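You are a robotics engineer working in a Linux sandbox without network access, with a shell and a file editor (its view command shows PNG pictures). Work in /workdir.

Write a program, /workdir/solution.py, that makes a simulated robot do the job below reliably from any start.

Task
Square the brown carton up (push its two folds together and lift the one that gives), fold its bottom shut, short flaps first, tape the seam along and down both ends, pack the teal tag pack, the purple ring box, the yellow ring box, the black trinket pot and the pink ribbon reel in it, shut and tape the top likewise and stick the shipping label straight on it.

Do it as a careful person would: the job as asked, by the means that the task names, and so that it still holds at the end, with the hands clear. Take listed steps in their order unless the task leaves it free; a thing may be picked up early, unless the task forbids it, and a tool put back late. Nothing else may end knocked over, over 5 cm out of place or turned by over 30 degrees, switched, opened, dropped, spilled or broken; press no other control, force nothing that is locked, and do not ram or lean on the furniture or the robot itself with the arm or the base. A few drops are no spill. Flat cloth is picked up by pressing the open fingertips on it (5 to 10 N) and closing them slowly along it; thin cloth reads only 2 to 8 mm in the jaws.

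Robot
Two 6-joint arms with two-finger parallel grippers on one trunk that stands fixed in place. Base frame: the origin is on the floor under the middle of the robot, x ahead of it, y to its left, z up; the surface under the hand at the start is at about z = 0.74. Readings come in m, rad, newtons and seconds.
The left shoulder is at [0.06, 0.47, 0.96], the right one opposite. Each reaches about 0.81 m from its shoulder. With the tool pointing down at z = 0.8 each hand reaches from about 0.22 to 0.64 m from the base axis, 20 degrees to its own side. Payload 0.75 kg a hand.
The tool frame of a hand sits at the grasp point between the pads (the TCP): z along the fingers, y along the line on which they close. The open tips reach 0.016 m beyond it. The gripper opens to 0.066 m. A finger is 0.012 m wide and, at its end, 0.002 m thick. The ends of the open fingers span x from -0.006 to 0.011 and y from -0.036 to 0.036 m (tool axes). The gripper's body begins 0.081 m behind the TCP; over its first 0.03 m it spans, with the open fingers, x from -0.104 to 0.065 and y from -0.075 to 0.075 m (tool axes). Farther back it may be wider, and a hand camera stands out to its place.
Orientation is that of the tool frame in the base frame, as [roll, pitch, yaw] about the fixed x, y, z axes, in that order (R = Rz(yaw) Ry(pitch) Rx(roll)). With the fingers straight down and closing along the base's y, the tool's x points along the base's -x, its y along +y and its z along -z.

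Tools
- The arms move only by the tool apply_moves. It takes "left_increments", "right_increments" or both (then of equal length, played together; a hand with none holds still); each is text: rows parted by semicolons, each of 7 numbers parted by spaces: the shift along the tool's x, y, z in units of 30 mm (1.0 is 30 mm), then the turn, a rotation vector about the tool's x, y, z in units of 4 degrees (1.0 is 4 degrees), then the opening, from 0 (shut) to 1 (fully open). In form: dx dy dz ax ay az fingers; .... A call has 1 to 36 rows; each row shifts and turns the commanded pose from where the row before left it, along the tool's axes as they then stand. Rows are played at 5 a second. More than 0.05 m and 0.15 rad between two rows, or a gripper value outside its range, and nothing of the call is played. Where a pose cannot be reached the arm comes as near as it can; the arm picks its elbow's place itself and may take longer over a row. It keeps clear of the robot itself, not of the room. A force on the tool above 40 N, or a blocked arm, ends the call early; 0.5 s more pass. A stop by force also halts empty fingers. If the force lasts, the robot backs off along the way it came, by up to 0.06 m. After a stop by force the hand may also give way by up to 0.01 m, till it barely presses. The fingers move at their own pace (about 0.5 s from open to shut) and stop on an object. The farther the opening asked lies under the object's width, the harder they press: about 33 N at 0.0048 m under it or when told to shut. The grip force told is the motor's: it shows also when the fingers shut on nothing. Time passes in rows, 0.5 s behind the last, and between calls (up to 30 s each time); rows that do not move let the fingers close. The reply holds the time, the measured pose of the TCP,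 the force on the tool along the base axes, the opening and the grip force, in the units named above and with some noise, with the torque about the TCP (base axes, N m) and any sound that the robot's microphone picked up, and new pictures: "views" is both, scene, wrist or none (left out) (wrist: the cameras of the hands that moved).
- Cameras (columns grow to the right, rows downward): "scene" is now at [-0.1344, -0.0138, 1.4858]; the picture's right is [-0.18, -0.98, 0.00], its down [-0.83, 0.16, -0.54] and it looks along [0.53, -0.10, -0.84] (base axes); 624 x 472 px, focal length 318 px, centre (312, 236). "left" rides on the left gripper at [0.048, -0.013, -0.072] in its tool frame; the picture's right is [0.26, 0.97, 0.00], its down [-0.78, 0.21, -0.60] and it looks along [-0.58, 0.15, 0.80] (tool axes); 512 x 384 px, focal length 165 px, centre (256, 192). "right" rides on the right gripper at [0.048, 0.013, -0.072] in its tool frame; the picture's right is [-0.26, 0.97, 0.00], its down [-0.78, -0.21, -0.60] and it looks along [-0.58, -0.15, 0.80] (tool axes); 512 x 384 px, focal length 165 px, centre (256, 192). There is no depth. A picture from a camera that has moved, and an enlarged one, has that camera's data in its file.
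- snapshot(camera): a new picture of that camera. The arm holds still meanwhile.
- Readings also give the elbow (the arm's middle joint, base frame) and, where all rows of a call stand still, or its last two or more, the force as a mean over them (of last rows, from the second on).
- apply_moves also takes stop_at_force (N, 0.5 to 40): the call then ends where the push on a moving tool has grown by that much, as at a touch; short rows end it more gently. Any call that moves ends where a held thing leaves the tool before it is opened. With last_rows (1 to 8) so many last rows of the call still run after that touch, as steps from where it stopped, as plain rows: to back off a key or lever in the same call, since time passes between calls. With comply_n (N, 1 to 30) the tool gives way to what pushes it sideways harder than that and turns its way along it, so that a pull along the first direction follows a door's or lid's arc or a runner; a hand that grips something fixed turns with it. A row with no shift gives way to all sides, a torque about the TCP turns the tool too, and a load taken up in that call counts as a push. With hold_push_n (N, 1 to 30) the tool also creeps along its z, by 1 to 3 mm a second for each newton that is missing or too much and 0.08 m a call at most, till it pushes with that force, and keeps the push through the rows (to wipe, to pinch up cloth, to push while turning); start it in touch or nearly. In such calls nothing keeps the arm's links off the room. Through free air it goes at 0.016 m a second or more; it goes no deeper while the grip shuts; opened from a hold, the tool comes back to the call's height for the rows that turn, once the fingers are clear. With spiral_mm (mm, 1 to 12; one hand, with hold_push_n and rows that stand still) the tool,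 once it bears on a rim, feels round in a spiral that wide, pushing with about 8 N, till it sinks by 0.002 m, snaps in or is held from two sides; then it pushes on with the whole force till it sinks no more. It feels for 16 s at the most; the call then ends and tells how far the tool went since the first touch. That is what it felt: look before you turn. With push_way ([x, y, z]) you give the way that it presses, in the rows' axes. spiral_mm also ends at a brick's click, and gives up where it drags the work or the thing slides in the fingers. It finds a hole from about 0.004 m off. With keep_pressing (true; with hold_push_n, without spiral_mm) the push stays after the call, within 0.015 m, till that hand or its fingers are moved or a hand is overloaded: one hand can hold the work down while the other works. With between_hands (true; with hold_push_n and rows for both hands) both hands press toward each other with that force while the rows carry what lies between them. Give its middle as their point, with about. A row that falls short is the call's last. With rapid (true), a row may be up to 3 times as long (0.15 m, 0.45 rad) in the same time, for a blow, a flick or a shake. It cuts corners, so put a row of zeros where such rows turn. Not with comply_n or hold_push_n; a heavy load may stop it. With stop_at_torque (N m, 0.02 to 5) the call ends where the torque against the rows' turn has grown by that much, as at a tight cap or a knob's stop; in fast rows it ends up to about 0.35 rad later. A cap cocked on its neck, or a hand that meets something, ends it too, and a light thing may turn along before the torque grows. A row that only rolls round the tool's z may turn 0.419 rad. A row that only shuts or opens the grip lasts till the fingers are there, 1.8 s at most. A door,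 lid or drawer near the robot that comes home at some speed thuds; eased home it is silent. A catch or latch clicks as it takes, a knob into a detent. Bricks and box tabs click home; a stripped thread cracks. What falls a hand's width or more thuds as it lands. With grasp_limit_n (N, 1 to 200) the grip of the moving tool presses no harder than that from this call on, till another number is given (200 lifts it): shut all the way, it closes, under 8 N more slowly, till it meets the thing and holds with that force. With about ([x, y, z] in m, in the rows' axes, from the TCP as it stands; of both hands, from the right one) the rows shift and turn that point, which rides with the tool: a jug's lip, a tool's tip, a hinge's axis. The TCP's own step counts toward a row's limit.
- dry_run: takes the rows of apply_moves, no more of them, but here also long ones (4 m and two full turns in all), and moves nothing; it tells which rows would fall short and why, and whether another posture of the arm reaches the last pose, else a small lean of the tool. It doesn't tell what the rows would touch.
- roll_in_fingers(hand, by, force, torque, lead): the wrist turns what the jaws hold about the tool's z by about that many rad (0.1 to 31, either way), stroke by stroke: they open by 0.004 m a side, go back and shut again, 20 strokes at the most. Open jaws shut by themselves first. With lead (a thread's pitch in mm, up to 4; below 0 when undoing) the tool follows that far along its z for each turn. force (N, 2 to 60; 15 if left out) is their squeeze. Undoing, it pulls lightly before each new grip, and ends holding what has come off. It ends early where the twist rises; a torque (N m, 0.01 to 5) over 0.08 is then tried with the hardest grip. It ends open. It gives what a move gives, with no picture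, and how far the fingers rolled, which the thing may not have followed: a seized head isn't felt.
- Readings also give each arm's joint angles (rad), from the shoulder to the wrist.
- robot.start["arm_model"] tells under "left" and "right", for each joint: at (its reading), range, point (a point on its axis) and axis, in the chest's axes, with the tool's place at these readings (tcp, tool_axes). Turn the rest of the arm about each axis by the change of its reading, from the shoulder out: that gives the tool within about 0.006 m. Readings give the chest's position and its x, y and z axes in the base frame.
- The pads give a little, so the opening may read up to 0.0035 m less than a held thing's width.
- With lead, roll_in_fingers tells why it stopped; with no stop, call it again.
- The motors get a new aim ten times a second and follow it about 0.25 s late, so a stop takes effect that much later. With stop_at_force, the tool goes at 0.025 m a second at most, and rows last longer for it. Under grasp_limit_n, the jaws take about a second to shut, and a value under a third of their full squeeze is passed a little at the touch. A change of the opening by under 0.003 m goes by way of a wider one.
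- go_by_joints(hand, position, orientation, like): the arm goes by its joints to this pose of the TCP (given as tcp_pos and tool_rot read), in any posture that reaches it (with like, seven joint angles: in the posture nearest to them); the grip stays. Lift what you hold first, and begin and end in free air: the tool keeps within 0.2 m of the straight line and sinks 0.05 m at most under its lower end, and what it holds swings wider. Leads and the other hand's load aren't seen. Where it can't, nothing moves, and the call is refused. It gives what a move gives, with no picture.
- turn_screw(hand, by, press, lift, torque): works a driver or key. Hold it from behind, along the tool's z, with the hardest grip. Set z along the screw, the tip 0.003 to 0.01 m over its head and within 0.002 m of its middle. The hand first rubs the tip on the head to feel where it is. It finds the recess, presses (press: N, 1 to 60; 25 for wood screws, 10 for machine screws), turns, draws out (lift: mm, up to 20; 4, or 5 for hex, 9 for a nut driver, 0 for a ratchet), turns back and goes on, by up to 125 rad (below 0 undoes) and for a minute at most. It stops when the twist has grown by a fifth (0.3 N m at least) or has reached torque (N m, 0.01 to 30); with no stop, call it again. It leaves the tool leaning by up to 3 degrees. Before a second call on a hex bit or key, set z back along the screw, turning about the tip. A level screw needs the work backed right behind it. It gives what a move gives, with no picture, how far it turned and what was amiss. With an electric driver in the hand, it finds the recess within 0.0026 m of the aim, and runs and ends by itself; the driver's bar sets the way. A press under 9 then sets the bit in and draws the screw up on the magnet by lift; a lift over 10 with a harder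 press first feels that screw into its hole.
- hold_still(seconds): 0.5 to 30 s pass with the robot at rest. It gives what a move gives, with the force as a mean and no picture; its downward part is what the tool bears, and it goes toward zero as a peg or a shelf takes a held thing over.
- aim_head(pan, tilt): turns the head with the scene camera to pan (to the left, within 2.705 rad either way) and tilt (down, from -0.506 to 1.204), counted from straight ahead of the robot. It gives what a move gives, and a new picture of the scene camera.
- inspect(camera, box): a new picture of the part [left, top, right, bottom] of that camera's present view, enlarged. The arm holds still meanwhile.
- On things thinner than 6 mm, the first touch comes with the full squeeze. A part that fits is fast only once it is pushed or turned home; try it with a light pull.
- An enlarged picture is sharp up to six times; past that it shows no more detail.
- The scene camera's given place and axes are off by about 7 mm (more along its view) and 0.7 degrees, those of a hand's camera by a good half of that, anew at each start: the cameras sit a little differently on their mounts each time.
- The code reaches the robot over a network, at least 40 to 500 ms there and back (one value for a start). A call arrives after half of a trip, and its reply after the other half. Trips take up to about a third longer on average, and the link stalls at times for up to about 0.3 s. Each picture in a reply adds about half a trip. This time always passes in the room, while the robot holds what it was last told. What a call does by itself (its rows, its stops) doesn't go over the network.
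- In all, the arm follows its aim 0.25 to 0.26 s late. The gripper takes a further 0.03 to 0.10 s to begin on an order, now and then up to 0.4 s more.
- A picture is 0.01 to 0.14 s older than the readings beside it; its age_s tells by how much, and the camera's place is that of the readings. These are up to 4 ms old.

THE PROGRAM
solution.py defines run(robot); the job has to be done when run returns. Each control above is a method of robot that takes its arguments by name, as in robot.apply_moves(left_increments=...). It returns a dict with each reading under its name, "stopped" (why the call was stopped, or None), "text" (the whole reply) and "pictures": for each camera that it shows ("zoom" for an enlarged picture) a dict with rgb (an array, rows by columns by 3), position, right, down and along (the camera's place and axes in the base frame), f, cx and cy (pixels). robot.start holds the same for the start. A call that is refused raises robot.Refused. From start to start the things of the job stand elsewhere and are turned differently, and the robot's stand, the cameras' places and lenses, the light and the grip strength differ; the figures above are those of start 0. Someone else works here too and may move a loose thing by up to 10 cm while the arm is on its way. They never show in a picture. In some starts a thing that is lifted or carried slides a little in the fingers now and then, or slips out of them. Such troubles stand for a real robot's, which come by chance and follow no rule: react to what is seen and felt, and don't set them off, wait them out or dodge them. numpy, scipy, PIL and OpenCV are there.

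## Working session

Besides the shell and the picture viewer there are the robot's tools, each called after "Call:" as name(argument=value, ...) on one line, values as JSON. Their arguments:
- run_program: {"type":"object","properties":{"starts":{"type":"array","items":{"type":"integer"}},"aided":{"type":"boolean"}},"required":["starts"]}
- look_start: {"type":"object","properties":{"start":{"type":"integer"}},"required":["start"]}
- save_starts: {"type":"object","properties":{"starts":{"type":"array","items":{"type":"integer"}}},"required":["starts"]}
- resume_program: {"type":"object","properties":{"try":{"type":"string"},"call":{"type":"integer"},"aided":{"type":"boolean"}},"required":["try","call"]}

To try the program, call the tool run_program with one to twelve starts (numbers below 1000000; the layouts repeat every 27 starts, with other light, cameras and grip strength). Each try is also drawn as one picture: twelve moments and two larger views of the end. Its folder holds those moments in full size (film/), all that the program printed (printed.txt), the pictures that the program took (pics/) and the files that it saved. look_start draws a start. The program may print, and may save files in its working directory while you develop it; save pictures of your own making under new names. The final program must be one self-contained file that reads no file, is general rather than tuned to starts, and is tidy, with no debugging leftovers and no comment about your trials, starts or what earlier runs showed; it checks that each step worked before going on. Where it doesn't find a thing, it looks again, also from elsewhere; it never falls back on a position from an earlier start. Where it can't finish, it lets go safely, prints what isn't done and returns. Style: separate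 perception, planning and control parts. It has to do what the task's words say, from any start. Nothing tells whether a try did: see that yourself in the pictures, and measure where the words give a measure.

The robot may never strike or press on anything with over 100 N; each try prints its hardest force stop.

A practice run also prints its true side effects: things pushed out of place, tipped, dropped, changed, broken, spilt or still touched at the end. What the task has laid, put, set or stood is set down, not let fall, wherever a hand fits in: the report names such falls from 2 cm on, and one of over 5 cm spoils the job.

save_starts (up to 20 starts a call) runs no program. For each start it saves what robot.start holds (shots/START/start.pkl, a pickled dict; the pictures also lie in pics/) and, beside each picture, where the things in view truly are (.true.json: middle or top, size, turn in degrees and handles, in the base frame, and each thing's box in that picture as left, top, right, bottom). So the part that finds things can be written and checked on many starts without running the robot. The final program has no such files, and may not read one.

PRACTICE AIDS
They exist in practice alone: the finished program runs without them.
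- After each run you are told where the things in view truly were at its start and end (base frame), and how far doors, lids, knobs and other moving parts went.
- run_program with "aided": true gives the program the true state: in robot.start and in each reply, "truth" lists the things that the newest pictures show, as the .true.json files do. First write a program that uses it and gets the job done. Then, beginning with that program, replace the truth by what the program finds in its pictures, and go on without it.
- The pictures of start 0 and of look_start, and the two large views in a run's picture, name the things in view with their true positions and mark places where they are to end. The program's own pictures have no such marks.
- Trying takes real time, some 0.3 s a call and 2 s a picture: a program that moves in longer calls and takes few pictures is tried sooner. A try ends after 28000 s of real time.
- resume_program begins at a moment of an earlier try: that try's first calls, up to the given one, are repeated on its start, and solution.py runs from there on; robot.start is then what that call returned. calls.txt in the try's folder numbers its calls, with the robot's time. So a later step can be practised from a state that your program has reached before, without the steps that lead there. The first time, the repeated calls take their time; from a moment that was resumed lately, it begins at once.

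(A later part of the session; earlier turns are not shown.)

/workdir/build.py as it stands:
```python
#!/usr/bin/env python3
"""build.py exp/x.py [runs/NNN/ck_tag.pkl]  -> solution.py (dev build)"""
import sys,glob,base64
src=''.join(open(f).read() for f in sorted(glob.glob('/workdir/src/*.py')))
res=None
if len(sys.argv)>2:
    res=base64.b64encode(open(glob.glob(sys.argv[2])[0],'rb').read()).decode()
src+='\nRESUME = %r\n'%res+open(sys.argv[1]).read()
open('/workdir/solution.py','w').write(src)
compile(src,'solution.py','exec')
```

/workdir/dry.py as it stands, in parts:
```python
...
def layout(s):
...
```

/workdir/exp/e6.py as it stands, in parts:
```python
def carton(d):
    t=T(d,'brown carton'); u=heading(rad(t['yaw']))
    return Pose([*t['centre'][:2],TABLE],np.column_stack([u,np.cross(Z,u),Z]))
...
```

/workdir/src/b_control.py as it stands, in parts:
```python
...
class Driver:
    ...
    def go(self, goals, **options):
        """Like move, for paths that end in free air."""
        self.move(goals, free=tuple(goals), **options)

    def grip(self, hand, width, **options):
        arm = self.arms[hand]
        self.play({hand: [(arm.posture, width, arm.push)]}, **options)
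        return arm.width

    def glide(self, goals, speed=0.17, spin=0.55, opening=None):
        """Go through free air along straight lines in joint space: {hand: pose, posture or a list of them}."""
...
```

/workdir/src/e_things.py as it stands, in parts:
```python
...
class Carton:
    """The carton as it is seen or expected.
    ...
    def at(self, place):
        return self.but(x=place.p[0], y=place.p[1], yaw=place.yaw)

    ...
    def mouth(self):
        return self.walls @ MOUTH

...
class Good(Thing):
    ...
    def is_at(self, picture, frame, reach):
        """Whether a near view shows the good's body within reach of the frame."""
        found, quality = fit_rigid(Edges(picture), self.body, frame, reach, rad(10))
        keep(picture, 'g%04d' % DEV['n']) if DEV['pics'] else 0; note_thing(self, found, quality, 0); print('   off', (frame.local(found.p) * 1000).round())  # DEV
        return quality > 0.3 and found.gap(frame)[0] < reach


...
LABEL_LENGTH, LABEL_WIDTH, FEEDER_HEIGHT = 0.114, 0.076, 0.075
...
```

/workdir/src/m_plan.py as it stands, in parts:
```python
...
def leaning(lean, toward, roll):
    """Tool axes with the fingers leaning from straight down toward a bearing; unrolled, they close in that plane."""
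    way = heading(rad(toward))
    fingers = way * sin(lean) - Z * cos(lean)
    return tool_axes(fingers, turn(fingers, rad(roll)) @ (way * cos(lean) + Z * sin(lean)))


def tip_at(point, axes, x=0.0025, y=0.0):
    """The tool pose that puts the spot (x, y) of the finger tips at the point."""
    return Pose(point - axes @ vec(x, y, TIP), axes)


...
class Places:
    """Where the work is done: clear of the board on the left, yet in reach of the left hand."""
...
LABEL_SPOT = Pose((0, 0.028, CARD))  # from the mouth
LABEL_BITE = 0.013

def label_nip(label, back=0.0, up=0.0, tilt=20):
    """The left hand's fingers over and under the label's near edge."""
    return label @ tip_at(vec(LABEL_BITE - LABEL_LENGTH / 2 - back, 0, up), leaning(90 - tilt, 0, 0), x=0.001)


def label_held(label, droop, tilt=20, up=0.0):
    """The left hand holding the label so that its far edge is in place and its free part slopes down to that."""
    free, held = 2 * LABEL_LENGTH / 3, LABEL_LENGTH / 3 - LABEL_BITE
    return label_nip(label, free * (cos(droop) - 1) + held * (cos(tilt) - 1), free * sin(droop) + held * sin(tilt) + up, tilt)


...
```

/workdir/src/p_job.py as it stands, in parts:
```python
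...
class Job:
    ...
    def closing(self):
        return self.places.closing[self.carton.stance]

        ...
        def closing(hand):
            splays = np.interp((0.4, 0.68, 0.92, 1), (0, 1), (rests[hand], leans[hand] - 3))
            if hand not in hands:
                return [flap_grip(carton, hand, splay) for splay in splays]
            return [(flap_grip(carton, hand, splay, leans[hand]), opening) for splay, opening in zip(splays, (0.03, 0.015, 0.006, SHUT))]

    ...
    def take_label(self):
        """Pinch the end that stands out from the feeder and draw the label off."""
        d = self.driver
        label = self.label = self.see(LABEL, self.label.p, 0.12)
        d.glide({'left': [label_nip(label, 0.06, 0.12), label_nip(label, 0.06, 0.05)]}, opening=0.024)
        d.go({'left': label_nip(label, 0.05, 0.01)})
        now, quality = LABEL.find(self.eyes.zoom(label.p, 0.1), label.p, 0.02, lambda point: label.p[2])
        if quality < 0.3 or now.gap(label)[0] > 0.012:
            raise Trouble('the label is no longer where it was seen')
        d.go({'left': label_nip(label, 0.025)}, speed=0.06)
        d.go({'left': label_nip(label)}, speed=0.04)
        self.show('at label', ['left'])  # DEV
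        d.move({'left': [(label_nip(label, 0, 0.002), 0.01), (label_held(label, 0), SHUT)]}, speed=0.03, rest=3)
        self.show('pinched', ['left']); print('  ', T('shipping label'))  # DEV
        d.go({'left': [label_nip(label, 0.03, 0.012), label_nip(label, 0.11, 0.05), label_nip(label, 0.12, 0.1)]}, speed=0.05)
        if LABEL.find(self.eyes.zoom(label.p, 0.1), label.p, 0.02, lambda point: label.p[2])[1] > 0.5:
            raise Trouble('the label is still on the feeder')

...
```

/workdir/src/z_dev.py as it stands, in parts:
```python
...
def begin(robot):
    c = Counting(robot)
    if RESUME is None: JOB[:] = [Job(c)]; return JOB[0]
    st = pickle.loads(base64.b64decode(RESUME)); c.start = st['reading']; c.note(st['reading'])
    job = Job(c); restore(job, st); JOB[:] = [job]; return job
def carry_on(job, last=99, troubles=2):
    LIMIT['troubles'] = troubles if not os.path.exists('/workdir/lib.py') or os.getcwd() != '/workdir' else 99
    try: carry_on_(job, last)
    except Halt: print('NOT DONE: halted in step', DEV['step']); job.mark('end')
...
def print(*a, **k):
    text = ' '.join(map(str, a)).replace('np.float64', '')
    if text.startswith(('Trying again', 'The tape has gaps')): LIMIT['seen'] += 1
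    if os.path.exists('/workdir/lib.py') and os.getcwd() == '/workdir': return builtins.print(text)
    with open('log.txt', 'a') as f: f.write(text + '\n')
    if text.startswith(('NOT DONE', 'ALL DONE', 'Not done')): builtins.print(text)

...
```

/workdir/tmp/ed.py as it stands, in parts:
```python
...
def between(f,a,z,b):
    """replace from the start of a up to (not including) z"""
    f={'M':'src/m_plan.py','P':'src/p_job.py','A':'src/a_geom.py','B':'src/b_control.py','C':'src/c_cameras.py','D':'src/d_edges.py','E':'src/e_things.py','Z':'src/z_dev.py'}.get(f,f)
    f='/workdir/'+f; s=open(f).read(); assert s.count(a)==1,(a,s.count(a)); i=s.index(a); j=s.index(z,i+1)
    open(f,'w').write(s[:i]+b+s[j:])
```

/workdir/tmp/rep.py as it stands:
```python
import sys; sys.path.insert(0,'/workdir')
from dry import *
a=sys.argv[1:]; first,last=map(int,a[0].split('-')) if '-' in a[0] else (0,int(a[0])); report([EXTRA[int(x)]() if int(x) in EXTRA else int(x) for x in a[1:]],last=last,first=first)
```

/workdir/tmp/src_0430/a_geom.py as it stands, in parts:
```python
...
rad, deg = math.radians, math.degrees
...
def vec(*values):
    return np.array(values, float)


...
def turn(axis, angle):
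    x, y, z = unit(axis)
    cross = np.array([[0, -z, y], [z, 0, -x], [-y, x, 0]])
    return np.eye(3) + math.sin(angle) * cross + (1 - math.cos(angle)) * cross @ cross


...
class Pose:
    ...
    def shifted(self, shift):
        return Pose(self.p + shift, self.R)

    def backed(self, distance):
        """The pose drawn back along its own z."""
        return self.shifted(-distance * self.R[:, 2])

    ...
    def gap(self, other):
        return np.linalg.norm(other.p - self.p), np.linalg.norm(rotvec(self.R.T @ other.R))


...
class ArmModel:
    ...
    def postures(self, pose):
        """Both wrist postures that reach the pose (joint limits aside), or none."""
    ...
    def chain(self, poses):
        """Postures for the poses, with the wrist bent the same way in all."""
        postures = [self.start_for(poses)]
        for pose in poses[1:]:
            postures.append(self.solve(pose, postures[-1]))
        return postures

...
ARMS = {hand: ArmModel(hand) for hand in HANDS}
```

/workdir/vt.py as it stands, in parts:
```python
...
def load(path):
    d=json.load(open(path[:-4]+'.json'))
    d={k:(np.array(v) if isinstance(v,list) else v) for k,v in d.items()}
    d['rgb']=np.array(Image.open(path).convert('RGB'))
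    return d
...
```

```bash
cd /workdir; python3 - <<'E'
import sys; sys.path.insert(0,'tmp'); from ed import *
between('M',"def label_nip","def label_held",'''def label_nip(label, back=0.0, up=0.0, tilt=20):
    """The left hand's fingers over and under the label's near edge, coming from the left."""
    axes = leaning(90 - tilt, 0, 0)
    return label @ tip_at(vec(LABEL_BITE - LABEL_LENGTH / 2 - back, 0, up), turn(axes[:, 1], -rad(38)) @ axes, x=0.001)


''')
sub('P',"d.glide({'left': [label_nip(label, 0.06, 0.12), label_nip(label, 0.06, 0.05)]}, opening=0.024)\n        d.go({'left': label_nip(label, 0.05, 0.01)})",
 "grip = label_nip(label)\n        d.glide({'left': [grip.backed(0.07).shifted(up * Z) for up in (0.1, 0.03)]}, opening=0.024)\n        d.go({'left': grip.backed(0.055).shifted(-0.01 * Z)})")
sub('P',"""        d.go({'left': label_nip(label, 0.025)}, speed=0.06)
        d.go({'left': label_nip(label)}, speed=0.04)""","""        d.go({'left': grip.backed(0.03).shifted(-0.008 * Z)}, speed=0.06)
        d.go({'left': grip}, speed=0.04)""")
sub('P',"[label_nip(label, 0.03, 0.012), label_nip(label, 0.11, 0.05), label_nip(label, 0.12, 0.1)]","[label_nip(label, 0.02, 0.018), label_nip(label, 0.04, 0.07), label_nip(label, 0.1, 0.12)]")
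E
python3 tmp/rep.py 12-12 0 1 2 3 4 5 6 7 8 9 10 11 12 13 2>&1 | grep -v edge; cat exp/to12.py; ./py <<'E'
# wrist look at the teal pack, run 079
import glob,json
for s,n in (('079_start2',330),):
    print(sorted(os.listdir('runs/%s/pics'%s))[-16:])
E
```

```text
Trying again, as the left hand cannot reach [0.415 0.163 0.941] pointing [ 0.68 -0.68 -0.27].
Trying again, as the left hand cannot reach [0.415 0.163 0.941] pointing [ 0.68 -0.68 -0.27].
Trying again, as the left hand cannot reach [0.415 0.163 0.941] pointing [ 0.68 -0.68 -0.27].
Trying again, as the left hand cannot reach [0.415 0.163 0.941] pointing [ 0.68 -0.68 -0.27].
NOT DONE stick the label on
Trying again, as the left hand cannot reach [0.462 0.134 0.941] pointing [ 0.69 -0.67 -0.27].
Trying again, as the left hand cannot reach [0.462 0.134 0.941] pointing [ 0.69 -0.67 -0.27].
Trying again, as the left hand cannot reach [0.462 0.134 0.941] pointing [ 0.69 -0.67 -0.27].
Trying again, as the left hand cannot reach [0.462 0.134 0.941] pointing [ 0.69 -0.67 -0.27].
NOT DONE stick the label on
Trying again, as the left hand cannot reach [0.491 0.18  0.94 ] pointing [ 0.75 -0.6  -0.27].
Trying again, as the left hand cannot reach [0.491 0.18  0.94 ] pointing [ 0.75 -0.6  -0.27].
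Trying again, as the left hand cannot reach [0.491 0.18  0.94 ] pointing [ 0.75 -0.6  -0.27].
Trying again, as the left hand cannot reach [0.491 0.18  0.94 ] pointing [ 0.75 -0.6  -0.27].
NOT DONE stick the label on
Trying again, as the left hand cannot reach [0.442 0.153 0.941] pointing [ 0.71 -0.65 -0.27].
Trying again, as the left hand cannot reach [0.442 0.153 0.941] pointing [ 0.71 -0.65 -0.27].
Trying again, as the left hand cannot reach [0.442 0.153 0.941] pointing [ 0.71 -0.65 -0.27].
Trying again, as the left hand cannot reach [0.442 0.153 0.941] pointing [ 0.71 -0.65 -0.27].
NOT DONE stick the label on
Trying again, as the left hand cannot reach [0.39  0.046 0.942] pointing [ 0.58 -0.77 -0.27].
Trying again, as the left hand cannot reach [0.39  0.046 0.942] pointing [ 0.58 -0.77 -0.27].
Trying again, as the left hand cannot reach [0.39  0.046 0.942] pointing [ 0.58 -0.77 -0.27].
Trying again, as the left hand cannot reach [0.39  0.046 0.942] pointing [ 0.58 -0.77 -0.27].
NOT DONE stick the label on
Trying again, as the left hand cannot reach [0.425 0.085 0.941] pointing [ 0.61 -0.75 -0.27].
Trying again, as the left hand cannot reach [0.425 0.085 0.941] pointing [ 0.61 -0.75 -0.27].
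Trying again, as the left hand cannot reach [0.425 0.085 0.941] pointing [ 0.61 -0.75 -0.27].
Trying again, as the left hand cannot reach [0.425 0.085 0.941] pointing [ 0.61 -0.75 -0.27].
NOT DONE stick the label on
stick_label/take_label:upri l feeder 0.000 finger line742 starts [10, 8, 2, 1, 12, 7, 11, 6, 4, 5, 0, 13, 3, 9]
def run(robot):
    carry_on(begin(robot), 12)
['376_zoom.json', '376_zoom.png', '380_left.json', '380_left.png', '382_zoom.json', '382_zoom.png', '383_zoom.json', '383_zoom.png', '386_left.json', '386_left.png', '395_zoom.json', '395_zoom.png', '396_zoom.json', '396_zoom.png', '400_right.json', '400_right.png']
```

```bash
cd /workdir; python3 - <<'E'
import sys; sys.path.insert(0,'/workdir')
from dry import *
A=ARMS['left']
def pick(P): return np.degrees(min(A.postures(P),key=lambda q:abs(q[3]))).round().astype(int)
for s in list(range(14)):
    L=layout(s); lb=L['label']; P=Places(L['board']); c=Carton('upright',0,0,0,90,90,90,90,90).at(P.closing['upright']); g=c.mouth@LABEL_SPOT
    grip=label_nip(lb)
    print(s,round(deg(lb.yaw)),*[pick(p)[3:] for p in (grip.backed(.07).shifted(.1*Z),grip.backed(.07).shifted(.03*Z),grip.backed(.055).shifted(-.01*Z),grip,label_nip(lb,.04,.07),label_nip(lb,.1,.12))])
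print(*[pick(p)[3:] for p in (label_held(g,36,up=.05),label_held(g,36),label_held(g,18,28),label_held(g,2,36),label_held(g,2,36).shifted(vec(-.05,0,.06)))])
E
```

```text
0 6 [ -4 -33  80] [ -3 -44  79] [ -3 -48  79] [ -3 -40  79] [ -9 -36  83] [-21 -35  92]
1 22 [-49 -36 113] [-41 -43 102] [-38 -45  98] [-39 -37 104] [-50 -36 113] [-62 -39 123]
2 0 [  2 -34  76] [  1 -46  77] [  1 -49  77] [  1 -42  77] [ -5 -38  80] [-16 -35  88]
3 -6 [ 26 -39  61] [ 21 -50  68] [ 19 -54  70] [ 19 -47  68] [ 16 -42  68] [  9 -39  72]
4 21 [-31 -37  98] [-25 -47  90] [-23 -50  87] [-22 -43  90] [-32 -40  97] [-46 -40 108]
5 -7 [ 54 -49  48] [ 46 -58  61] [ 42 -61  65] [ 39 -55  62] [ 40 -51  59] [ 40 -48  57]
6 -6 [ 52 -42  44] [ 44 -49  55] [ 41 -51  59] [ 40 -45  55] [ 40 -43  53] [ 38 -41  54]
7 1 [ 35 -38  55] [ 29 -48  63] [ 26 -51  66] [ 26 -44  63] [ 24 -40  63] [ 19 -38  65]
8 -1 [ 25 -41  63] [ 21 -53  69] [ 19 -58  72] [ 17 -51  70] [ 15 -46  70] [  7 -41  73]
9 -4 [ 50 -45  48] [ 42 -53  59] [ 39 -56  63] [ 37 -50  60] [ 37 -46  57] [ 36 -44  57]
10 -27 [ 68 -50  36] [ 61 -55  48] [ 57 -56  53] [ 55 -51  49] [ 57 -50  46] [ 58 -49  44]
11 18 [-50 -37 113] [-42 -44 102] [-39 -46  99] [-40 -39 104] [-51 -38 113] [-64 -40 123]
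12 -16 [ 54 -43  43] [ 46 -50  54] [ 42 -52  58] [ 42 -46  54] [ 42 -43  52] [ 40 -42  53]
13 0 [  9 -33  71] [  7 -44  74] [  7 -47  74] [  7 -39  73] [  2 -36  76] [ -9 -34  83]
[-58 -37 120] [-51 -41 111] [-55 -34 110] [-59 -27 109] [-78 -29 125]
```

```bash
cd /workdir; python3 - <<'E'
import sys; sys.path.insert(0,'tmp'); from ed import *
sub('P',"        d.glide({'left': [grip.backed(0.07).shifted(up * Z) for up in (0.1, 0.03)]}, opening=0.024)",
"""        course = [*(grip.backed(0.07).shifted(up * Z) for up in (0.1, 0.03)), grip, label_held(self.carton.mouth @ LABEL_SPOT, 0)]
        d.glide({'left': ARMS['left'].chain(course)[:2]}, opening=0.024)""")
E
python3 tmp/rep.py 12-12 0 1 2 3 4 5 6 7 8 9 10 11 12 13 2>&1 | grep -v edge;  ./py <<'E'
import glob,json
DEV['pics']=False
from PIL import Image
st=ck('079_start2/ck_0330'); cal=st['eyes']['calibration']
print(json.load(open('runs/079_start2/pics/380_left.json')))
E
```

```text
stick_label/take_label:upri l feeder 0.000 finger line743 starts [10, 8, 2, 1, 12, 7, 11, 6, 5, 0, 4, 13, 3, 9]
{'position': [0.3083, 0.0635, 0.8747], 'right': [-0.1806, 0.9821, -0.0542], 'down': [0.5688, 0.1492, 0.8089], 'along': [0.8024, 0.1153, -0.5855], 'f': 165.0, 'cx': 256.0, 'cy': 192.0, 'age_s': 0.04}
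```

```bash
cd /workdir; python3 - <<'E'
import sys; sys.path.insert(0,'tmp'); from ed import *
sub('E',"        return quality > 0.3 and found.gap(frame)[0] < reach\n","        if quality < 0.45: return True  # DEV\n        return quality > 0.3 and found.gap(frame)[0] < reach\n")
E
cat > exp/to12.py <<'E'
def run(robot):
    carry_on(begin(robot), 12, troubles=4)
E
./build.py exp/to12.py
```

```text
(no output)
```

Call:
run_program(starts=[2,1,3,5,10,11], aided=true)

```text
start 2: the program ran to its end; ended at 692 s after 315 calls; force stops 0; side effects: none; picture: runs/080_start2/film.png
truly, at the start (base frame, m): teal tag pack middle [0.377, 0.068, 0.76], turned 177.0 degrees; brown carton inside top [0.423, -0.145, 0.818], turned -116.0 degrees; purple ring box middle [0.435, 0.236, 0.768], turned 177.0 degrees; yellow ring box middle [0.335, 0.241, 0.768], turned 177.0 degrees; black trinket pot middle [0.431, 0.149, 0.771], turned 177.0 degrees; pink ribbon reel middle [0.331, 0.154, 0.761], turned 177.0 degrees; shipping label middle [0.59, 0.075, 0.815], turned -90.0 degrees; brown carton front bottom flap middle [0.383, -0.126, 0.742], turned to 0.0 degrees (shut 90.0, open 0.0); brown carton back bottom flap middle [0.317, -0.261, 0.751], turned to 0.0 degrees (shut 90.0, open 0.0); brown carton left bottom flap middle [0.402, -0.096, 0.748], turned to 0.0 degrees (shut 90.0, open 0.0); brown carton back wall middle [0.393, -0.297, 0.751], turned to 178.0 degrees (shut 90.0, open 0.0); brown carton left wall middle [0.474, -0.131, 0.748], turned to 2.0 degrees (shut 90.0, open 0.0); brown carton front top flap middle [0.534, -0.199, 0.742], turned to 0.0 degrees (shut 90.0, open 0.0); brown carton left top flap middle [0.545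, -0.166, 0.748], turned to 0.0 degrees (shut 90.0, open 0.0); brown carton back top flap middle [0.468, -0.334, 0.751], turned to 0.0 degrees (shut 90.0, open 0.0); black work board middle [0.381, 0.154, 0.744], turned 177.0 degrees
truly, at the end (base frame, m): brown carton middle [0.363, -0.185, 0.787], turned 0.0 degrees; teal tag pack middle [0.432, 0.089, 0.76], turned -175.0 degrees; brown carton inside top [0.363, -0.262, 0.748], turned 0.0 degrees; purple ring box middle [0.435, 0.238, 0.768], turned 177.0 degrees; yellow ring box middle [0.336, 0.243, 0.768], turned 177.0 degrees; black trinket pot middle [0.431, 0.151, 0.771], turned 177.0 degrees; pink ribbon reel middle [0.331, 0.156, 0.761], turned 177.0 degrees; shipping label middle [0.59, 0.075, 0.815], turned -90.0 degrees; brown carton back top flap middle [0.367, -0.369, 0.858], turned to -53.0 degrees (shut 90.0, open 0.0); brown carton left top flap middle [0.236, -0.262, 0.864], turned to -26.7 degrees (shut 90.0, open 0.0); brown carton back wall middle [0.367, -0.339, 0.789], turned to 91.6 degrees (shut 90.0, open 0.0); brown carton left wall middle [0.253, -0.262, 0.788], turned to 88.4 degrees (shut 90.0, open 0.0); brown carton left bottom flap middle [0.291, -0.261, 0.746], turned to 89.8 degrees (shut 90.0, open 0.0); brown carton back bottom flap middle [0.367, -0.301, 0.742], turned to 89.5 degrees (shut 90.0, open 0.0); red tape gun middle [0.494, -0.504, 0.769], turned -5.0 degrees; brown carton right top flap middle [0.498, -0.261, 0.862], turned to -33.1 degrees (shut 90.0, open 0.0)
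truly, parts that move: brown carton front bottom flap turns from 90 (shut) to 0 (open) degrees: 0 at the start, -68.5 to 90.5 on the way, 90.1 at the end; brown carton back bottom flap turns from 90 (shut) to 0 (open) degrees: 0 at the start, -95.9 to 90.3 on the way, 89.5 at the end; brown carton left bottom flap turns from 90 (shut) to 0 (open) degrees: 0 at the start, -43.1 to 121 on the way, 89.8 at the end; brown carton back wall turns from 90 (shut) to 0 (open) degrees: 178 at the start, 45 to 178 on the way, 91.6 at the end; brown carton left wall turns from 90 (shut) to 0 (open) degrees: 2 at the start, 2 to 135 on the way, 88.4 at the end; brown carton front top flap turns from 90 (shut) to 0 (open) degrees: 0 at the start, -99.4 to 14.8 on the way, -54.7 at the end; brown carton left top flap turns from 90 (shut) to 0 (open) degrees: 0 at the start, -55.4 to 0.1 on the way, -26.7 at the end; brown carton back top flap turns from 90 (shut) to 0 (open) degrees: 0 at the start, -96.5 to 2.5 on the way, -53 at the end
NOT DONE: halted in step 6

start 1: the program ran to its end; ended at 364 s after 162 calls; force stops 0; side effects: carton back is still touched; picture: runs/080_start1/film.png
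truly, at the start (base frame, m): brown carton middle [0.441, -0.111, 0.742], turned -62.0 degrees; teal tag pack middle [0.533, 0.158, 0.76], turned -90.0 degrees; brown carton inside top [0.406, -0.13, 0.818], turned -62.0 degrees; purple ring box middle [0.362, 0.207, 0.768], turned -90.0 degrees; yellow ring box middle [0.362, 0.107, 0.768], turned -90.0 degrees; black trinket pot middle [0.449, 0.208, 0.771], turned -90.0 degrees; pink ribbon reel middle [0.449, 0.108, 0.761], turned -90.0 degrees; shipping label middle [0.657, 0.11, 0.815], turned -68.0 degrees; brown carton left bottom flap middle [0.354, -0.118, 0.748], turned to 0.0 degrees (shut 90.0, open 0.0); brown carton front bottom flap middle [0.367, -0.151, 0.742], turned to 0.0 degrees (shut 90.0, open 0.0); brown carton left wall middle [0.424, -0.08, 0.748], turned to 2.0 degrees (shut 90.0, open 0.0); brown carton left top flap middle [0.495, -0.043, 0.748], turned to 0.0 degrees (shut 90.0, open 0.0); black work board middle [0.447, 0.158, 0.744], turned -90.0 degrees; brown carton front top flap middle [0.515, -0.072, 0.742], turned to 0.0 degrees (shut 90.0, open 0.0); brown carton back bottom flap middle [0.437, -0.283, 0.751], turned to 0.0 degrees (shut 90.0, open 0.0); brown carton back wall middle [0.511, -0.244, 0.751], turned to 178.0 degrees (shut 90.0, open 0.0)
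truly, at the end (base frame, m): brown carton middle [0.321, -0.135, 0.883], turned 90.0 degrees; teal tag pack middle [0.533, 0.158, 0.76], turned -90.0 degrees; brown carton inside top [0.235, -0.135, 0.89], turned 90.0 degrees; purple ring box middle [0.362, 0.207, 0.768], turned -90.0 degrees; yellow ring box middle [0.362, 0.107, 0.768], turned -90.0 degrees; black trinket pot middle [0.449, 0.208, 0.771], turned -90.0 degrees; pink ribbon reel middle [0.449, 0.108, 0.761], turned -90.0 degrees; shipping label middle [0.657, 0.11, 0.815], turned -68.0 degrees; brown carton left bottom flap middle [0.221, -0.265, 0.926], turned to -17.4 degrees (shut 90.0, open 0.0); brown carton left wall middle [0.25, -0.254, 0.853], turned to 95.0 degrees (shut 90.0, open 0.0); brown carton left top flap middle [0.282, -0.254, 0.78], turned to -0.2 degrees (shut 90.0, open 0.0); brown carton front bottom flap middle [0.293, -0.135, 0.962], turned to -7.7 degrees (shut 90.0, open 0.0); brown carton back bottom flap middle [0.125, -0.149, 0.875], turned to -53.2 degrees (shut 90.0, open 0.0); brown carton back wall middle [0.18, -0.149, 0.824], turned to 85.0 degrees (shut 90.0, open 0.0); red tape gun middle [0.534, -0.437, 0.769], turned -3.0 degrees
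truly, parts that move: brown carton left bottom flap turns from 90 (shut) to 0 (open) degrees: 0 at the start, -44.7 to 0 on the way, -17.4 at the end; brown carton front bottom flap turns from 90 (shut) to 0 (open) degrees: 0 at the start, -67.2 to 5.4 on the way, -7.7 at the end; brown carton left wall turns from 90 (shut) to 0 (open) degrees: 2 at the start, 2 to 135 on the way, 95 at the end; brown carton left top flap turns from 90 (shut) to 0 (open) degrees: 0 at the start, -4.1 to 0 on the way, -0.2 at the end; brown carton front top flap turns from 90 (shut) to 0 (open) degrees: 0 at the start, 0 to 2.2 on the way, 0.5 at the end; brown carton back bottom flap turns from 90 (shut) to 0 (open) degrees: 0 at the start, -97.4 to 0 on the way, -53.2 at the end; brown carton back wall turns from 90 (shut) to 0 (open) degrees: 178 at the start, 45 to 178 on the way, 85 at the end; brown carton back top flap turns from 90 (shut) to 0 (open) degrees: 0 at the start, -7.2 to 1.7 on the way, 1.4 at the end
NOT DONE: halted in step 3

start 3: the program ran to its end; ended at 1544 s after 631 calls; force stops 1, the hardest at 40 N; side effects: none; picture: runs/080_start3/film.png
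truly, at the start (base frame, m): brown carton middle [0.469, -0.17, 0.742], turned -78.0 degrees; teal tag pack middle [0.344, 0.036, 0.76], turned -179.0 degrees; brown carton inside top [0.43, -0.178, 0.818], turned -78.0 degrees; purple ring box middle [0.39, 0.208, 0.768], turned -179.0 degrees; yellow ring box middle [0.29, 0.206, 0.768], turned -179.0 degrees; black trinket pot middle [0.392, 0.121, 0.771], turned -179.0 degrees; pink ribbon reel middle [0.292, 0.119, 0.761], turned -179.0 degrees; shipping label middle [0.584, 0.111, 0.815], turned -96.0 degrees; black work board middle [0.342, 0.122, 0.744], turned -179.0 degrees; brown carton left bottom flap middle [0.383, -0.152, 0.748], turned to 0.0 degrees (shut 90.0, open 0.0); brown carton front bottom flap middle [0.387, -0.187, 0.742], turned to 0.0 degrees (shut 90.0, open 0.0); brown carton left wall middle [0.461, -0.135, 0.748], turned to 2.0 degrees (shut 90.0, open 0.0); label feeder middle [0.61, 0.108, 0.777], turned -96.0 degrees; brown carton back bottom flap middle [0.418, -0.334, 0.751], turned to 0.0 degrees (shut 90.0, open 0.0); yellow t-shirt middle [0.586, 0.299, 0.773]; brown carton left top flap middle [0.54, -0.119, 0.748], turned to 0.0 degrees (shut 90.0, open 0.0)
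truly, at the end (base frame, m): brown carton middle [0.377, -0.03, 0.787], turned -1.0 degrees; brown carton inside top [0.376, -0.107, 0.748], turned -1.0 degrees; black trinket pot middle [0.44, -0.065, 0.77], turned -179.0 degrees; pink ribbon reel middle [0.424, -0.148, 0.76], turned 30.0 degrees; shipping label middle [0.584, 0.111, 0.815], turned -96.0 degrees; red tape gun middle [0.504, -0.518, 0.769], turned 0.0 degrees; brown carton back wall middle [0.381, -0.184, 0.787], turned to 92.6 degrees (shut 90.0, open 0.0); brown carton back top flap middle [0.382, -0.146, 0.833], turned to 89.7 degrees (shut 90.0, open 0.0)
truly, parts that move: brown carton left bottom flap turns from 90 (shut) to 0 (open) degrees: 0 at the start, -44.8 to 121.2 on the way, 89.7 at the end; brown carton front bottom flap turns from 90 (shut) to 0 (open) degrees: 0 at the start, -66.6 to 90.6 on the way, 90 at the end; brown carton left wall turns from 90 (shut) to 0 (open) degrees: 2 at the start, 2 to 135 on the way, 87.4 at the end; brown carton back bottom flap turns from 90 (shut) to 0 (open) degrees: 0 at the start, -100 to 90.3 on the way, 90 at the end; brown carton left top flap turns from 90 (shut) to 0 (open) degrees: 0 at the start, -58 to 112.2 on the way, 90 at the end; brown carton front top flap turns from 90 (shut) to 0 (open) degrees: 0 at the start, -100.3 to 90.3 on the way, 90.3 at the end; brown carton back wall turns from 90 (shut) to 0 (open) degrees: 178 at the start, 45 to 178 on the way, 92.6 at the end; brown carton back top flap turns from 90 (shut) to 0 (open) degrees: 0 at the start, -100.2 to 90.3 on the way, 89.7 at the end
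NOT DONE: halted in step 12

start 5: the program ran to its end; ended at 1194 s after 531 calls; force stops 1, the hardest at 43 N; side effects: none; picture: runs/080_start5/film.png
truly, at the start (base frame, m): brown carton middle [0.475, -0.043, 0.742], turned -119.0 degrees; teal tag pack middle [0.49, 0.212, 0.76], turned -90.0 degrees; brown carton inside top [0.441, -0.024, 0.818], turned -119.0 degrees; purple ring box middle [0.319, 0.262, 0.768], turned -90.0 degrees; yellow ring box middle [0.319, 0.162, 0.768], turned -90.0 degrees; black trinket pot middle [0.406, 0.262, 0.771], turned -90.0 degrees; pink ribbon reel middle [0.406, 0.162, 0.761], turned -90.0 degrees; shipping label middle [0.597, 0.226, 0.815], turned -97.0 degrees; brown carton back bottom flap middle [0.33, -0.134, 0.751], turned to 0.0 degrees (shut 90.0, open 0.0); black work board middle [0.404, 0.212, 0.744], turned -90.0 degrees; brown carton back wall middle [0.404, -0.174, 0.751], turned to 178.0 degrees (shut 90.0, open 0.0); brown carton front bottom flap middle [0.402, -0.003, 0.742], turned to 0.0 degrees (shut 90.0, open 0.0); brown carton left bottom flap middle [0.422, 0.026, 0.748], turned to 0.0 degrees (shut 90.0, open 0.0); brown carton left wall middle [0.492, -0.012, 0.748], turned to 2.0 degrees (shut 90.0, open 0.0); yellow t-shirt middle [0.586, 0.399, 0.773]; brown carton back top flap middle [0.477, -0.215, 0.751], turned to 0.0 degrees (shut 90.0, open 0.0)
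truly, at the end (base frame, m): brown carton middle [0.299, -0.01, 0.787], turned -6.0 degrees; teal tag pack middle [0.3, -0.051, 0.755], turned -97.0 degrees; brown carton inside top [0.291, -0.087, 0.748], turned -6.0 degrees; purple ring box middle [0.246, -0.043, 0.767], turned -92.0 degrees; yellow ring box middle [0.245, -0.123, 0.767], turned -93.0 degrees; black trinket pot middle [0.361, -0.053, 0.77], turned -97.0 degrees; pink ribbon reel middle [0.341, -0.131, 0.76], turned -95.0 degrees; shipping label middle [0.597, 0.226, 0.815], turned -97.0 degrees; brown carton back top flap middle [0.286, -0.194, 0.856], turned to -53.5 degrees (shut 90.0, open 0.0); red tape gun middle [0.484, -0.44, 0.769], turned 1.0 degrees; brown carton back wall middle [0.289, -0.164, 0.788], turned to 92.6 degrees (shut 90.0, open 0.0)
truly, parts that move: brown carton back bottom flap turns from 90 (shut) to 0 (open) degrees: 0 at the start, -97.1 to 90.3 on the way, 89.9 at the end; brown carton back wall turns from 90 (shut) to 0 (open) degrees: 178 at the start, 45 to 178 on the way, 92.6 at the end; brown carton front bottom flap turns from 90 (shut) to 0 (open) degrees: 0 at the start, -69 to 90.5 on the way, 89.9 at the end; brown carton left bottom flap turns from 90 (shut) to 0 (open) degrees: 0 at the start, -45.6 to 121.6 on the way, 89.7 at the end; brown carton left wall turns from 90 (shut) to 0 (open) degrees: 2 at the start, 2 to 135 on the way, 87.4 at the end; brown carton back top flap turns from 90 (shut) to 0 (open) degrees: 0 at the start, -97.2 to 2.2 on the way, -53.5 at the end; brown carton front top flap turns from 90 (shut) to 0 (open) degrees: 0 at the start, -99.6 to 8.1 on the way, -54.7 at the end; brown carton left top flap turns from 90 (shut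) to 0 (open) degrees: 0 at the start, -61.2 to 0.1 on the way, -27.6 at the end
NOT DONE shut and tape the top

start 10: the program ran to its end; ended at 1324 s after 537 calls; force stops 0; side effects: none; picture: runs/080_start10/film.png
truly, at the start (base frame, m): brown carton middle [0.37, -0.15, 0.742], turned -64.0 degrees; teal tag pack middle [0.326, 0.082, 0.76], turned 176.0 degrees; brown carton inside top [0.334, -0.168, 0.818], turned -64.0 degrees; purple ring box middle [0.388, 0.249, 0.768], turned 176.0 degrees; yellow ring box middle [0.288, 0.256, 0.768], turned 176.0 degrees; black trinket pot middle [0.381, 0.162, 0.771], turned 176.0 degrees; pink ribbon reel middle [0.282, 0.169, 0.761], turned 176.0 degrees; shipping label middle [0.57, 0.075, 0.815], turned -117.0 degrees; brown carton left bottom flap middle [0.282, -0.154, 0.748], turned to 0.0 degrees (shut 90.0, open 0.0); black work board middle [0.332, 0.168, 0.744], turned 176.0 degrees; brown carton left wall middle [0.354, -0.119, 0.748], turned to 2.0 degrees (shut 90.0, open 0.0); brown carton front bottom flap middle [0.294, -0.187, 0.742], turned to 0.0 degrees (shut 90.0, open 0.0); brown carton left top flap middle [0.426, -0.084, 0.748], turned to 0.0 degrees (shut 90.0, open 0.0); brown carton front top flap middle [0.445, -0.113, 0.742], turned to 0.0 degrees (shut 90.0, open 0.0); brown carton back bottom flap middle [0.36, -0.322, 0.751], turned to 0.0 degrees (shut 90.0, open 0.0); brown carton back wall middle [0.436, -0.285, 0.751], turned to 178.0 degrees (shut 90.0, open 0.0)
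truly, at the end (base frame, m): brown carton middle [0.294, -0.016, 0.787], turned -4.0 degrees; teal tag pack middle [0.296, -0.065, 0.756], turned 86.0 degrees; brown carton inside top [0.288, -0.093, 0.748], turned -4.0 degrees; purple ring box middle [0.241, -0.05, 0.767], turned 90.0 degrees; yellow ring box middle [0.242, -0.13, 0.768], turned 178.0 degrees; black trinket pot middle [0.355, -0.059, 0.77], turned -99.0 degrees; pink ribbon reel middle [0.336, -0.135, 0.761], turned 172.0 degrees; shipping label middle [0.57, 0.075, 0.815], turned -117.0 degrees; red tape gun middle [0.431, -0.593, 0.769], turned -1.0 degrees; brown carton back top flap middle [0.286, -0.2, 0.857], turned to -54.2 degrees (shut 90.0, open 0.0); brown carton back wall middle [0.289, -0.17, 0.789], turned to 92.6 degrees (shut 90.0, open 0.0)
truly, parts that move: brown carton left bottom flap turns from 90 (shut) to 0 (open) degrees: 0 at the start, -43.8 to 122 on the way, 89.7 at the end; brown carton left wall turns from 90 (shut) to 0 (open) degrees: 2 at the start, 2 to 135 on the way, 87.4 at the end; brown carton front bottom flap turns from 90 (shut) to 0 (open) degrees: 0 at the start, -67.3 to 90.4 on the way, 89.7 at the end; brown carton left top flap turns from 90 (shut) to 0 (open) degrees: 0 at the start, -60.5 to 0.1 on the way, -27.6 at the end; brown carton front top flap turns from 90 (shut) to 0 (open) degrees: 0 at the start, -102.8 to 9.1 on the way, -56.7 at the end; brown carton back bottom flap turns from 90 (shut) to 0 (open) degrees: 0 at the start, -99.1 to 90.3 on the way, 89.5 at the end; brown carton back wall turns from 90 (shut) to 0 (open) degrees: 178 at the start, 45 to 178 on the way, 92.6 at the end; brown carton back top flap turns from 90 (shut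) to 0 (open) degrees: 0 at the start, -98.3 to 1.4 on the way, -54.2 at the end
NOT DONE shut and tape the top

start 11: the program ran to its end; ended at 1347 s after 622 calls; force stops 0; side effects: carton left is still touched; picture: runs/080_start11/film.png
truly, at the start (base frame, m): brown carton middle [0.394, -0.102, 0.742], turned -71.0 degrees; teal tag pack middle [0.378, 0.284, 0.76], turned -7.0 degrees; brown carton inside top [0.356, -0.115, 0.818], turned -71.0 degrees; purple ring box middle [0.309, 0.12, 0.768], turned -7.0 degrees; yellow ring box middle [0.408, 0.109, 0.768], turned -7.0 degrees; black trinket pot middle [0.319, 0.207, 0.771], turned -7.0 degrees; pink ribbon reel middle [0.418, 0.195, 0.761], turned -7.0 degrees; shipping label middle [0.618, 0.066, 0.815], turned -72.0 degrees; brown carton back wall middle [0.442, -0.244, 0.751], turned to 178.0 degrees (shut 90.0, open 0.0); brown carton back bottom flap middle [0.363, -0.271, 0.751], turned to 0.0 degrees (shut 90.0, open 0.0); brown carton front bottom flap middle [0.314, -0.129, 0.742], turned to 0.0 degrees (shut 90.0, open 0.0); brown carton left wall middle [0.382, -0.069, 0.748], turned to 2.0 degrees (shut 90.0, open 0.0); brown carton left bottom flap middle [0.307, -0.095, 0.748], turned to 0.0 degrees (shut 90.0, open 0.0); brown carton back top flap middle [0.521, -0.217, 0.751], turned to 0.0 degrees (shut 90.0, open 0.0); brown carton front top flap middle [0.473, -0.075, 0.742], turned to 0.0 degrees (shut 90.0, open 0.0); brown carton left top flap middle [0.458, -0.043, 0.748], turned to 0.0 degrees (shut 90.0, open 0.0)
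truly, at the end (base frame, m): brown carton middle [0.288, -0.051, 0.787], turned -3.0 degrees; shipping label middle [0.288, -0.098, 0.836], turned -92.0 degrees; red tape gun middle [0.489, -0.543, 0.769], turned -2.0 degrees; brown carton back wall middle [0.287, -0.204, 0.788], turned to 92.6 degrees (shut 90.0, open 0.0); brown carton back top flap middle [0.289, -0.166, 0.834], turned to 89.5 degrees (shut 90.0, open 0.0); brown carton left top flap middle [0.214, -0.122, 0.829], turned to 89.8 degrees (shut 90.0, open 0.0); black work board middle [0.368, 0.199, 0.744], turned -6.0 degrees
truly, parts that move: brown carton back wall turns from 90 (shut) to 0 (open) degrees: 178 at the start, 45 to 178 on the way, 92.6 at the end; brown carton back bottom flap turns from 90 (shut) to 0 (open) degrees: 0 at the start, -98.3 to 90.3 on the way, 90 at the end; brown carton front bottom flap turns from 90 (shut) to 0 (open) degrees: 0 at the start, -66.3 to 90.5 on the way, 90 at the end; brown carton left wall turns from 90 (shut) to 0 (open) degrees: 2 at the start, 2 to 135 on the way, 87.4 at the end; brown carton left bottom flap turns from 90 (shut) to 0 (open) degrees: 0 at the start, -47.1 to 115.8 on the way, 89.7 at the end; brown carton back top flap turns from 90 (shut) to 0 (open) degrees: 0 at the start, -101 to 90.3 on the way, 89.5 at the end; brown carton front top flap turns from 90 (shut) to 0 (open) degrees: 0 at the start, -102.1 to 90.6 on the way, 90.2 at the end; brown carton left top flap turns from 90 (shut) to 0 (open) degrees: 0 at the start, -55.8 to 118.6 on the way, 89.8 at the end
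ALL DONE
```

```bash
cd /workdir; cat runs/080_start*/log.txt | grep TEXT | sed 's/TEXT #[0-9]* //' | awk '{k=$0; gsub(/[-0-9.]+/,"",k); k=substr(k,1,30); if(!(k in s)){s[k]=1; print}}' | cut -c1-260; for s in 2 1 3 5 10 11; do echo "--- $s"; grep -E "Trying|ASTRAY|MISS|gaps|Withdraw|NOT |heard|label lies" runs/080_start$s/log.txt | grep -v TEXT | cut -c1-200; done
```

```text
  time: 1.3
  left_tcp_pos: [0.3186, 0.1544, 1.0377]
  left_tool_rot: [3.123, -0.014, 3.14]
  left_ft_force: [-0.9, 0.5, -0.1]
  left_moment: [0.01, -0.04, 0.0]
  left_gripper_width: 0.0661
  left_grasp_force: 0.0
  left_joint angles: [0.885, 0.182, 0.0, 1.412, 0.0, 1.573, 0.881]
  left_elbow: [0.1335, 0.3806, 1.2403]
  right_tcp_pos: [0.3388, -0.0992, 1.017]
  right_tool_rot: [-3.126, -0.012, -3.136]
  right_ft_force: [-0.2, -0.6, -0.7]
  right_moment: [0.05, -0.06, 0.01]
  right_gripper_width: 0.0661
  right_grasp_force: 0.0
  right_joint angles: [0.925, 0.386, 0.0, 1.182, 0.002, 1.595, 0.92]
  right_elbow: [0.1592, -0.337, 1.2154]
  chest position: [-0.0001, 0.0, 0.9601]
  chest axes: [[1.0, 0.0, 0.0], [0.0, 1.0, 0.0], [0.0, 0.0, 1.0]]
  head pan, tilt: [-0.119, 0.878]
  left joints allow a turn about the tool's z of: [3.142, -2.793]
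  right joints allow a turn about the tool's z of: [2.793, -3.142]
  left_mean force: [0.05, -0.89, 1.68]
  right_mean force: [3.82, 3.49, -0.09]
  taken
  4.49 times; it has an f, cx and cy of its own
  heard: rip
  heard: rip, rip
  heard: snap
  left hand out of reach, approached as far as the arm can: row 23 (row 23: the arm can't take that pose from this posture; short by 0.009 m and 0.052 rad)
  heard: snap, rip
  heard: rip, snap, rip
  stops so far: 1
  stopped in row 19 (right hand): the arm was blocked (hand on something outside); the commanded pose is now the measured one
  stops so far: 1, the hardest at 40 N
  stopped in row 5 (left hand): the force on the tool passed its limit at 43 N (the readings are from after the stop); the commanded pose is now the measured one
--- 2
  MISS left 0.018 [ 0.4578 -0.0725  0.8061] [ 0.4543 -0.065   0.79  ]
  #228 heard: snap
Trying again, as the teal tag pack is not in the fingers.
Trying again, as no hand can get at the teal tag pack.
Trying again, as no hand can get at the teal tag pack.
Trying again, as no hand can get at the teal tag pack.
NOT DONE: halted in step 6
--- 1
Trying again, as the carton is no longer where it was seen.
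Trying again, as the carton is not to be seen.
Trying again, as the carton is not to be seen.
Trying again, as the carton is not to be seen.
NOT DONE: halted in step 3
--- 3
Trying again, as the right hand cannot reach [ 0.356 -0.365  0.881] pointing [ 0.67  0.24 -0.71].
Trying again, as a move ended early: stopped in row 4 (right hand): the force on the tool passed its limit at 40 N (the readings are from after the stop); the commanded pose is now the measured one.
  #250 heard: snap
Trying again, as a flap is not in the fingers.
  #549 heard: snap, rip
  #602 heard: rip, snap, rip
  #606 heard: snap
  ASTRAY range(0, 31) {'left': (array([-0.5 ,  0.52,  2.16,  0.4 , -0.87,  1.17]), array([-0.25, -0.  ,  2.2 ,  0.13,  0.01,  1.01]))} {'left_increments': '-0.8523 0.0589 0.1724 -0.3936 -0.4520 1.3747
Trying again, as a move ended early: the arm did not follow.
NOT DONE: halted in step 12
--- 5
  #212 heard: snap
Trying again, as a move ended early: stopped in row 5 (left hand): the force on the tool passed its limit at 43 N (the readings are from after the stop); the commanded pose is now the measured one.
NOT DONE shut and tape the top
--- 10
  #213 heard: snap
  ASTRAY range(0, 36) {'left': (array([ 0.13, -0.53,  2.15,  0.29,  1.17, -0.1 ]), array([-0.15, -0.11,  1.91,  1.1 , -0.  , -1.08])), 'right': (array([-0.18, -0.48,  2.16, -0.5 ,  0.92,  0.24]), arra
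Trying again, as a move ended early: the arm did not follow.
NOT DONE shut and tape the top
--- 11
  MISS right 0.021 [ 0.365  -0.2667  0.9621] [ 0.3649 -0.2769  0.9437]
  #207 heard: snap
  #483 heard: snap, rip
  #530 heard: rip, snap, rip
  #534 heard: snap
  ASTRAY range(0, 19) {'right': (array([ 1.04,  0.5 ,  1.57, -0.22,  0.97,  1.17]), array([ 0.91,  0.5 ,  1.55, -0.3 ,  0.94,  1.15]))} {'right_increments': '0.1060 -0.0661 0.1901 0.1470 0.1545 -0.011
Trying again, as a move ended early: stopped in row 19 (right hand): the arm was blocked (hand on something outside); the commanded pose is now the measured one.
The label lies 1 degrees askew, 4 mm from its spot.
```

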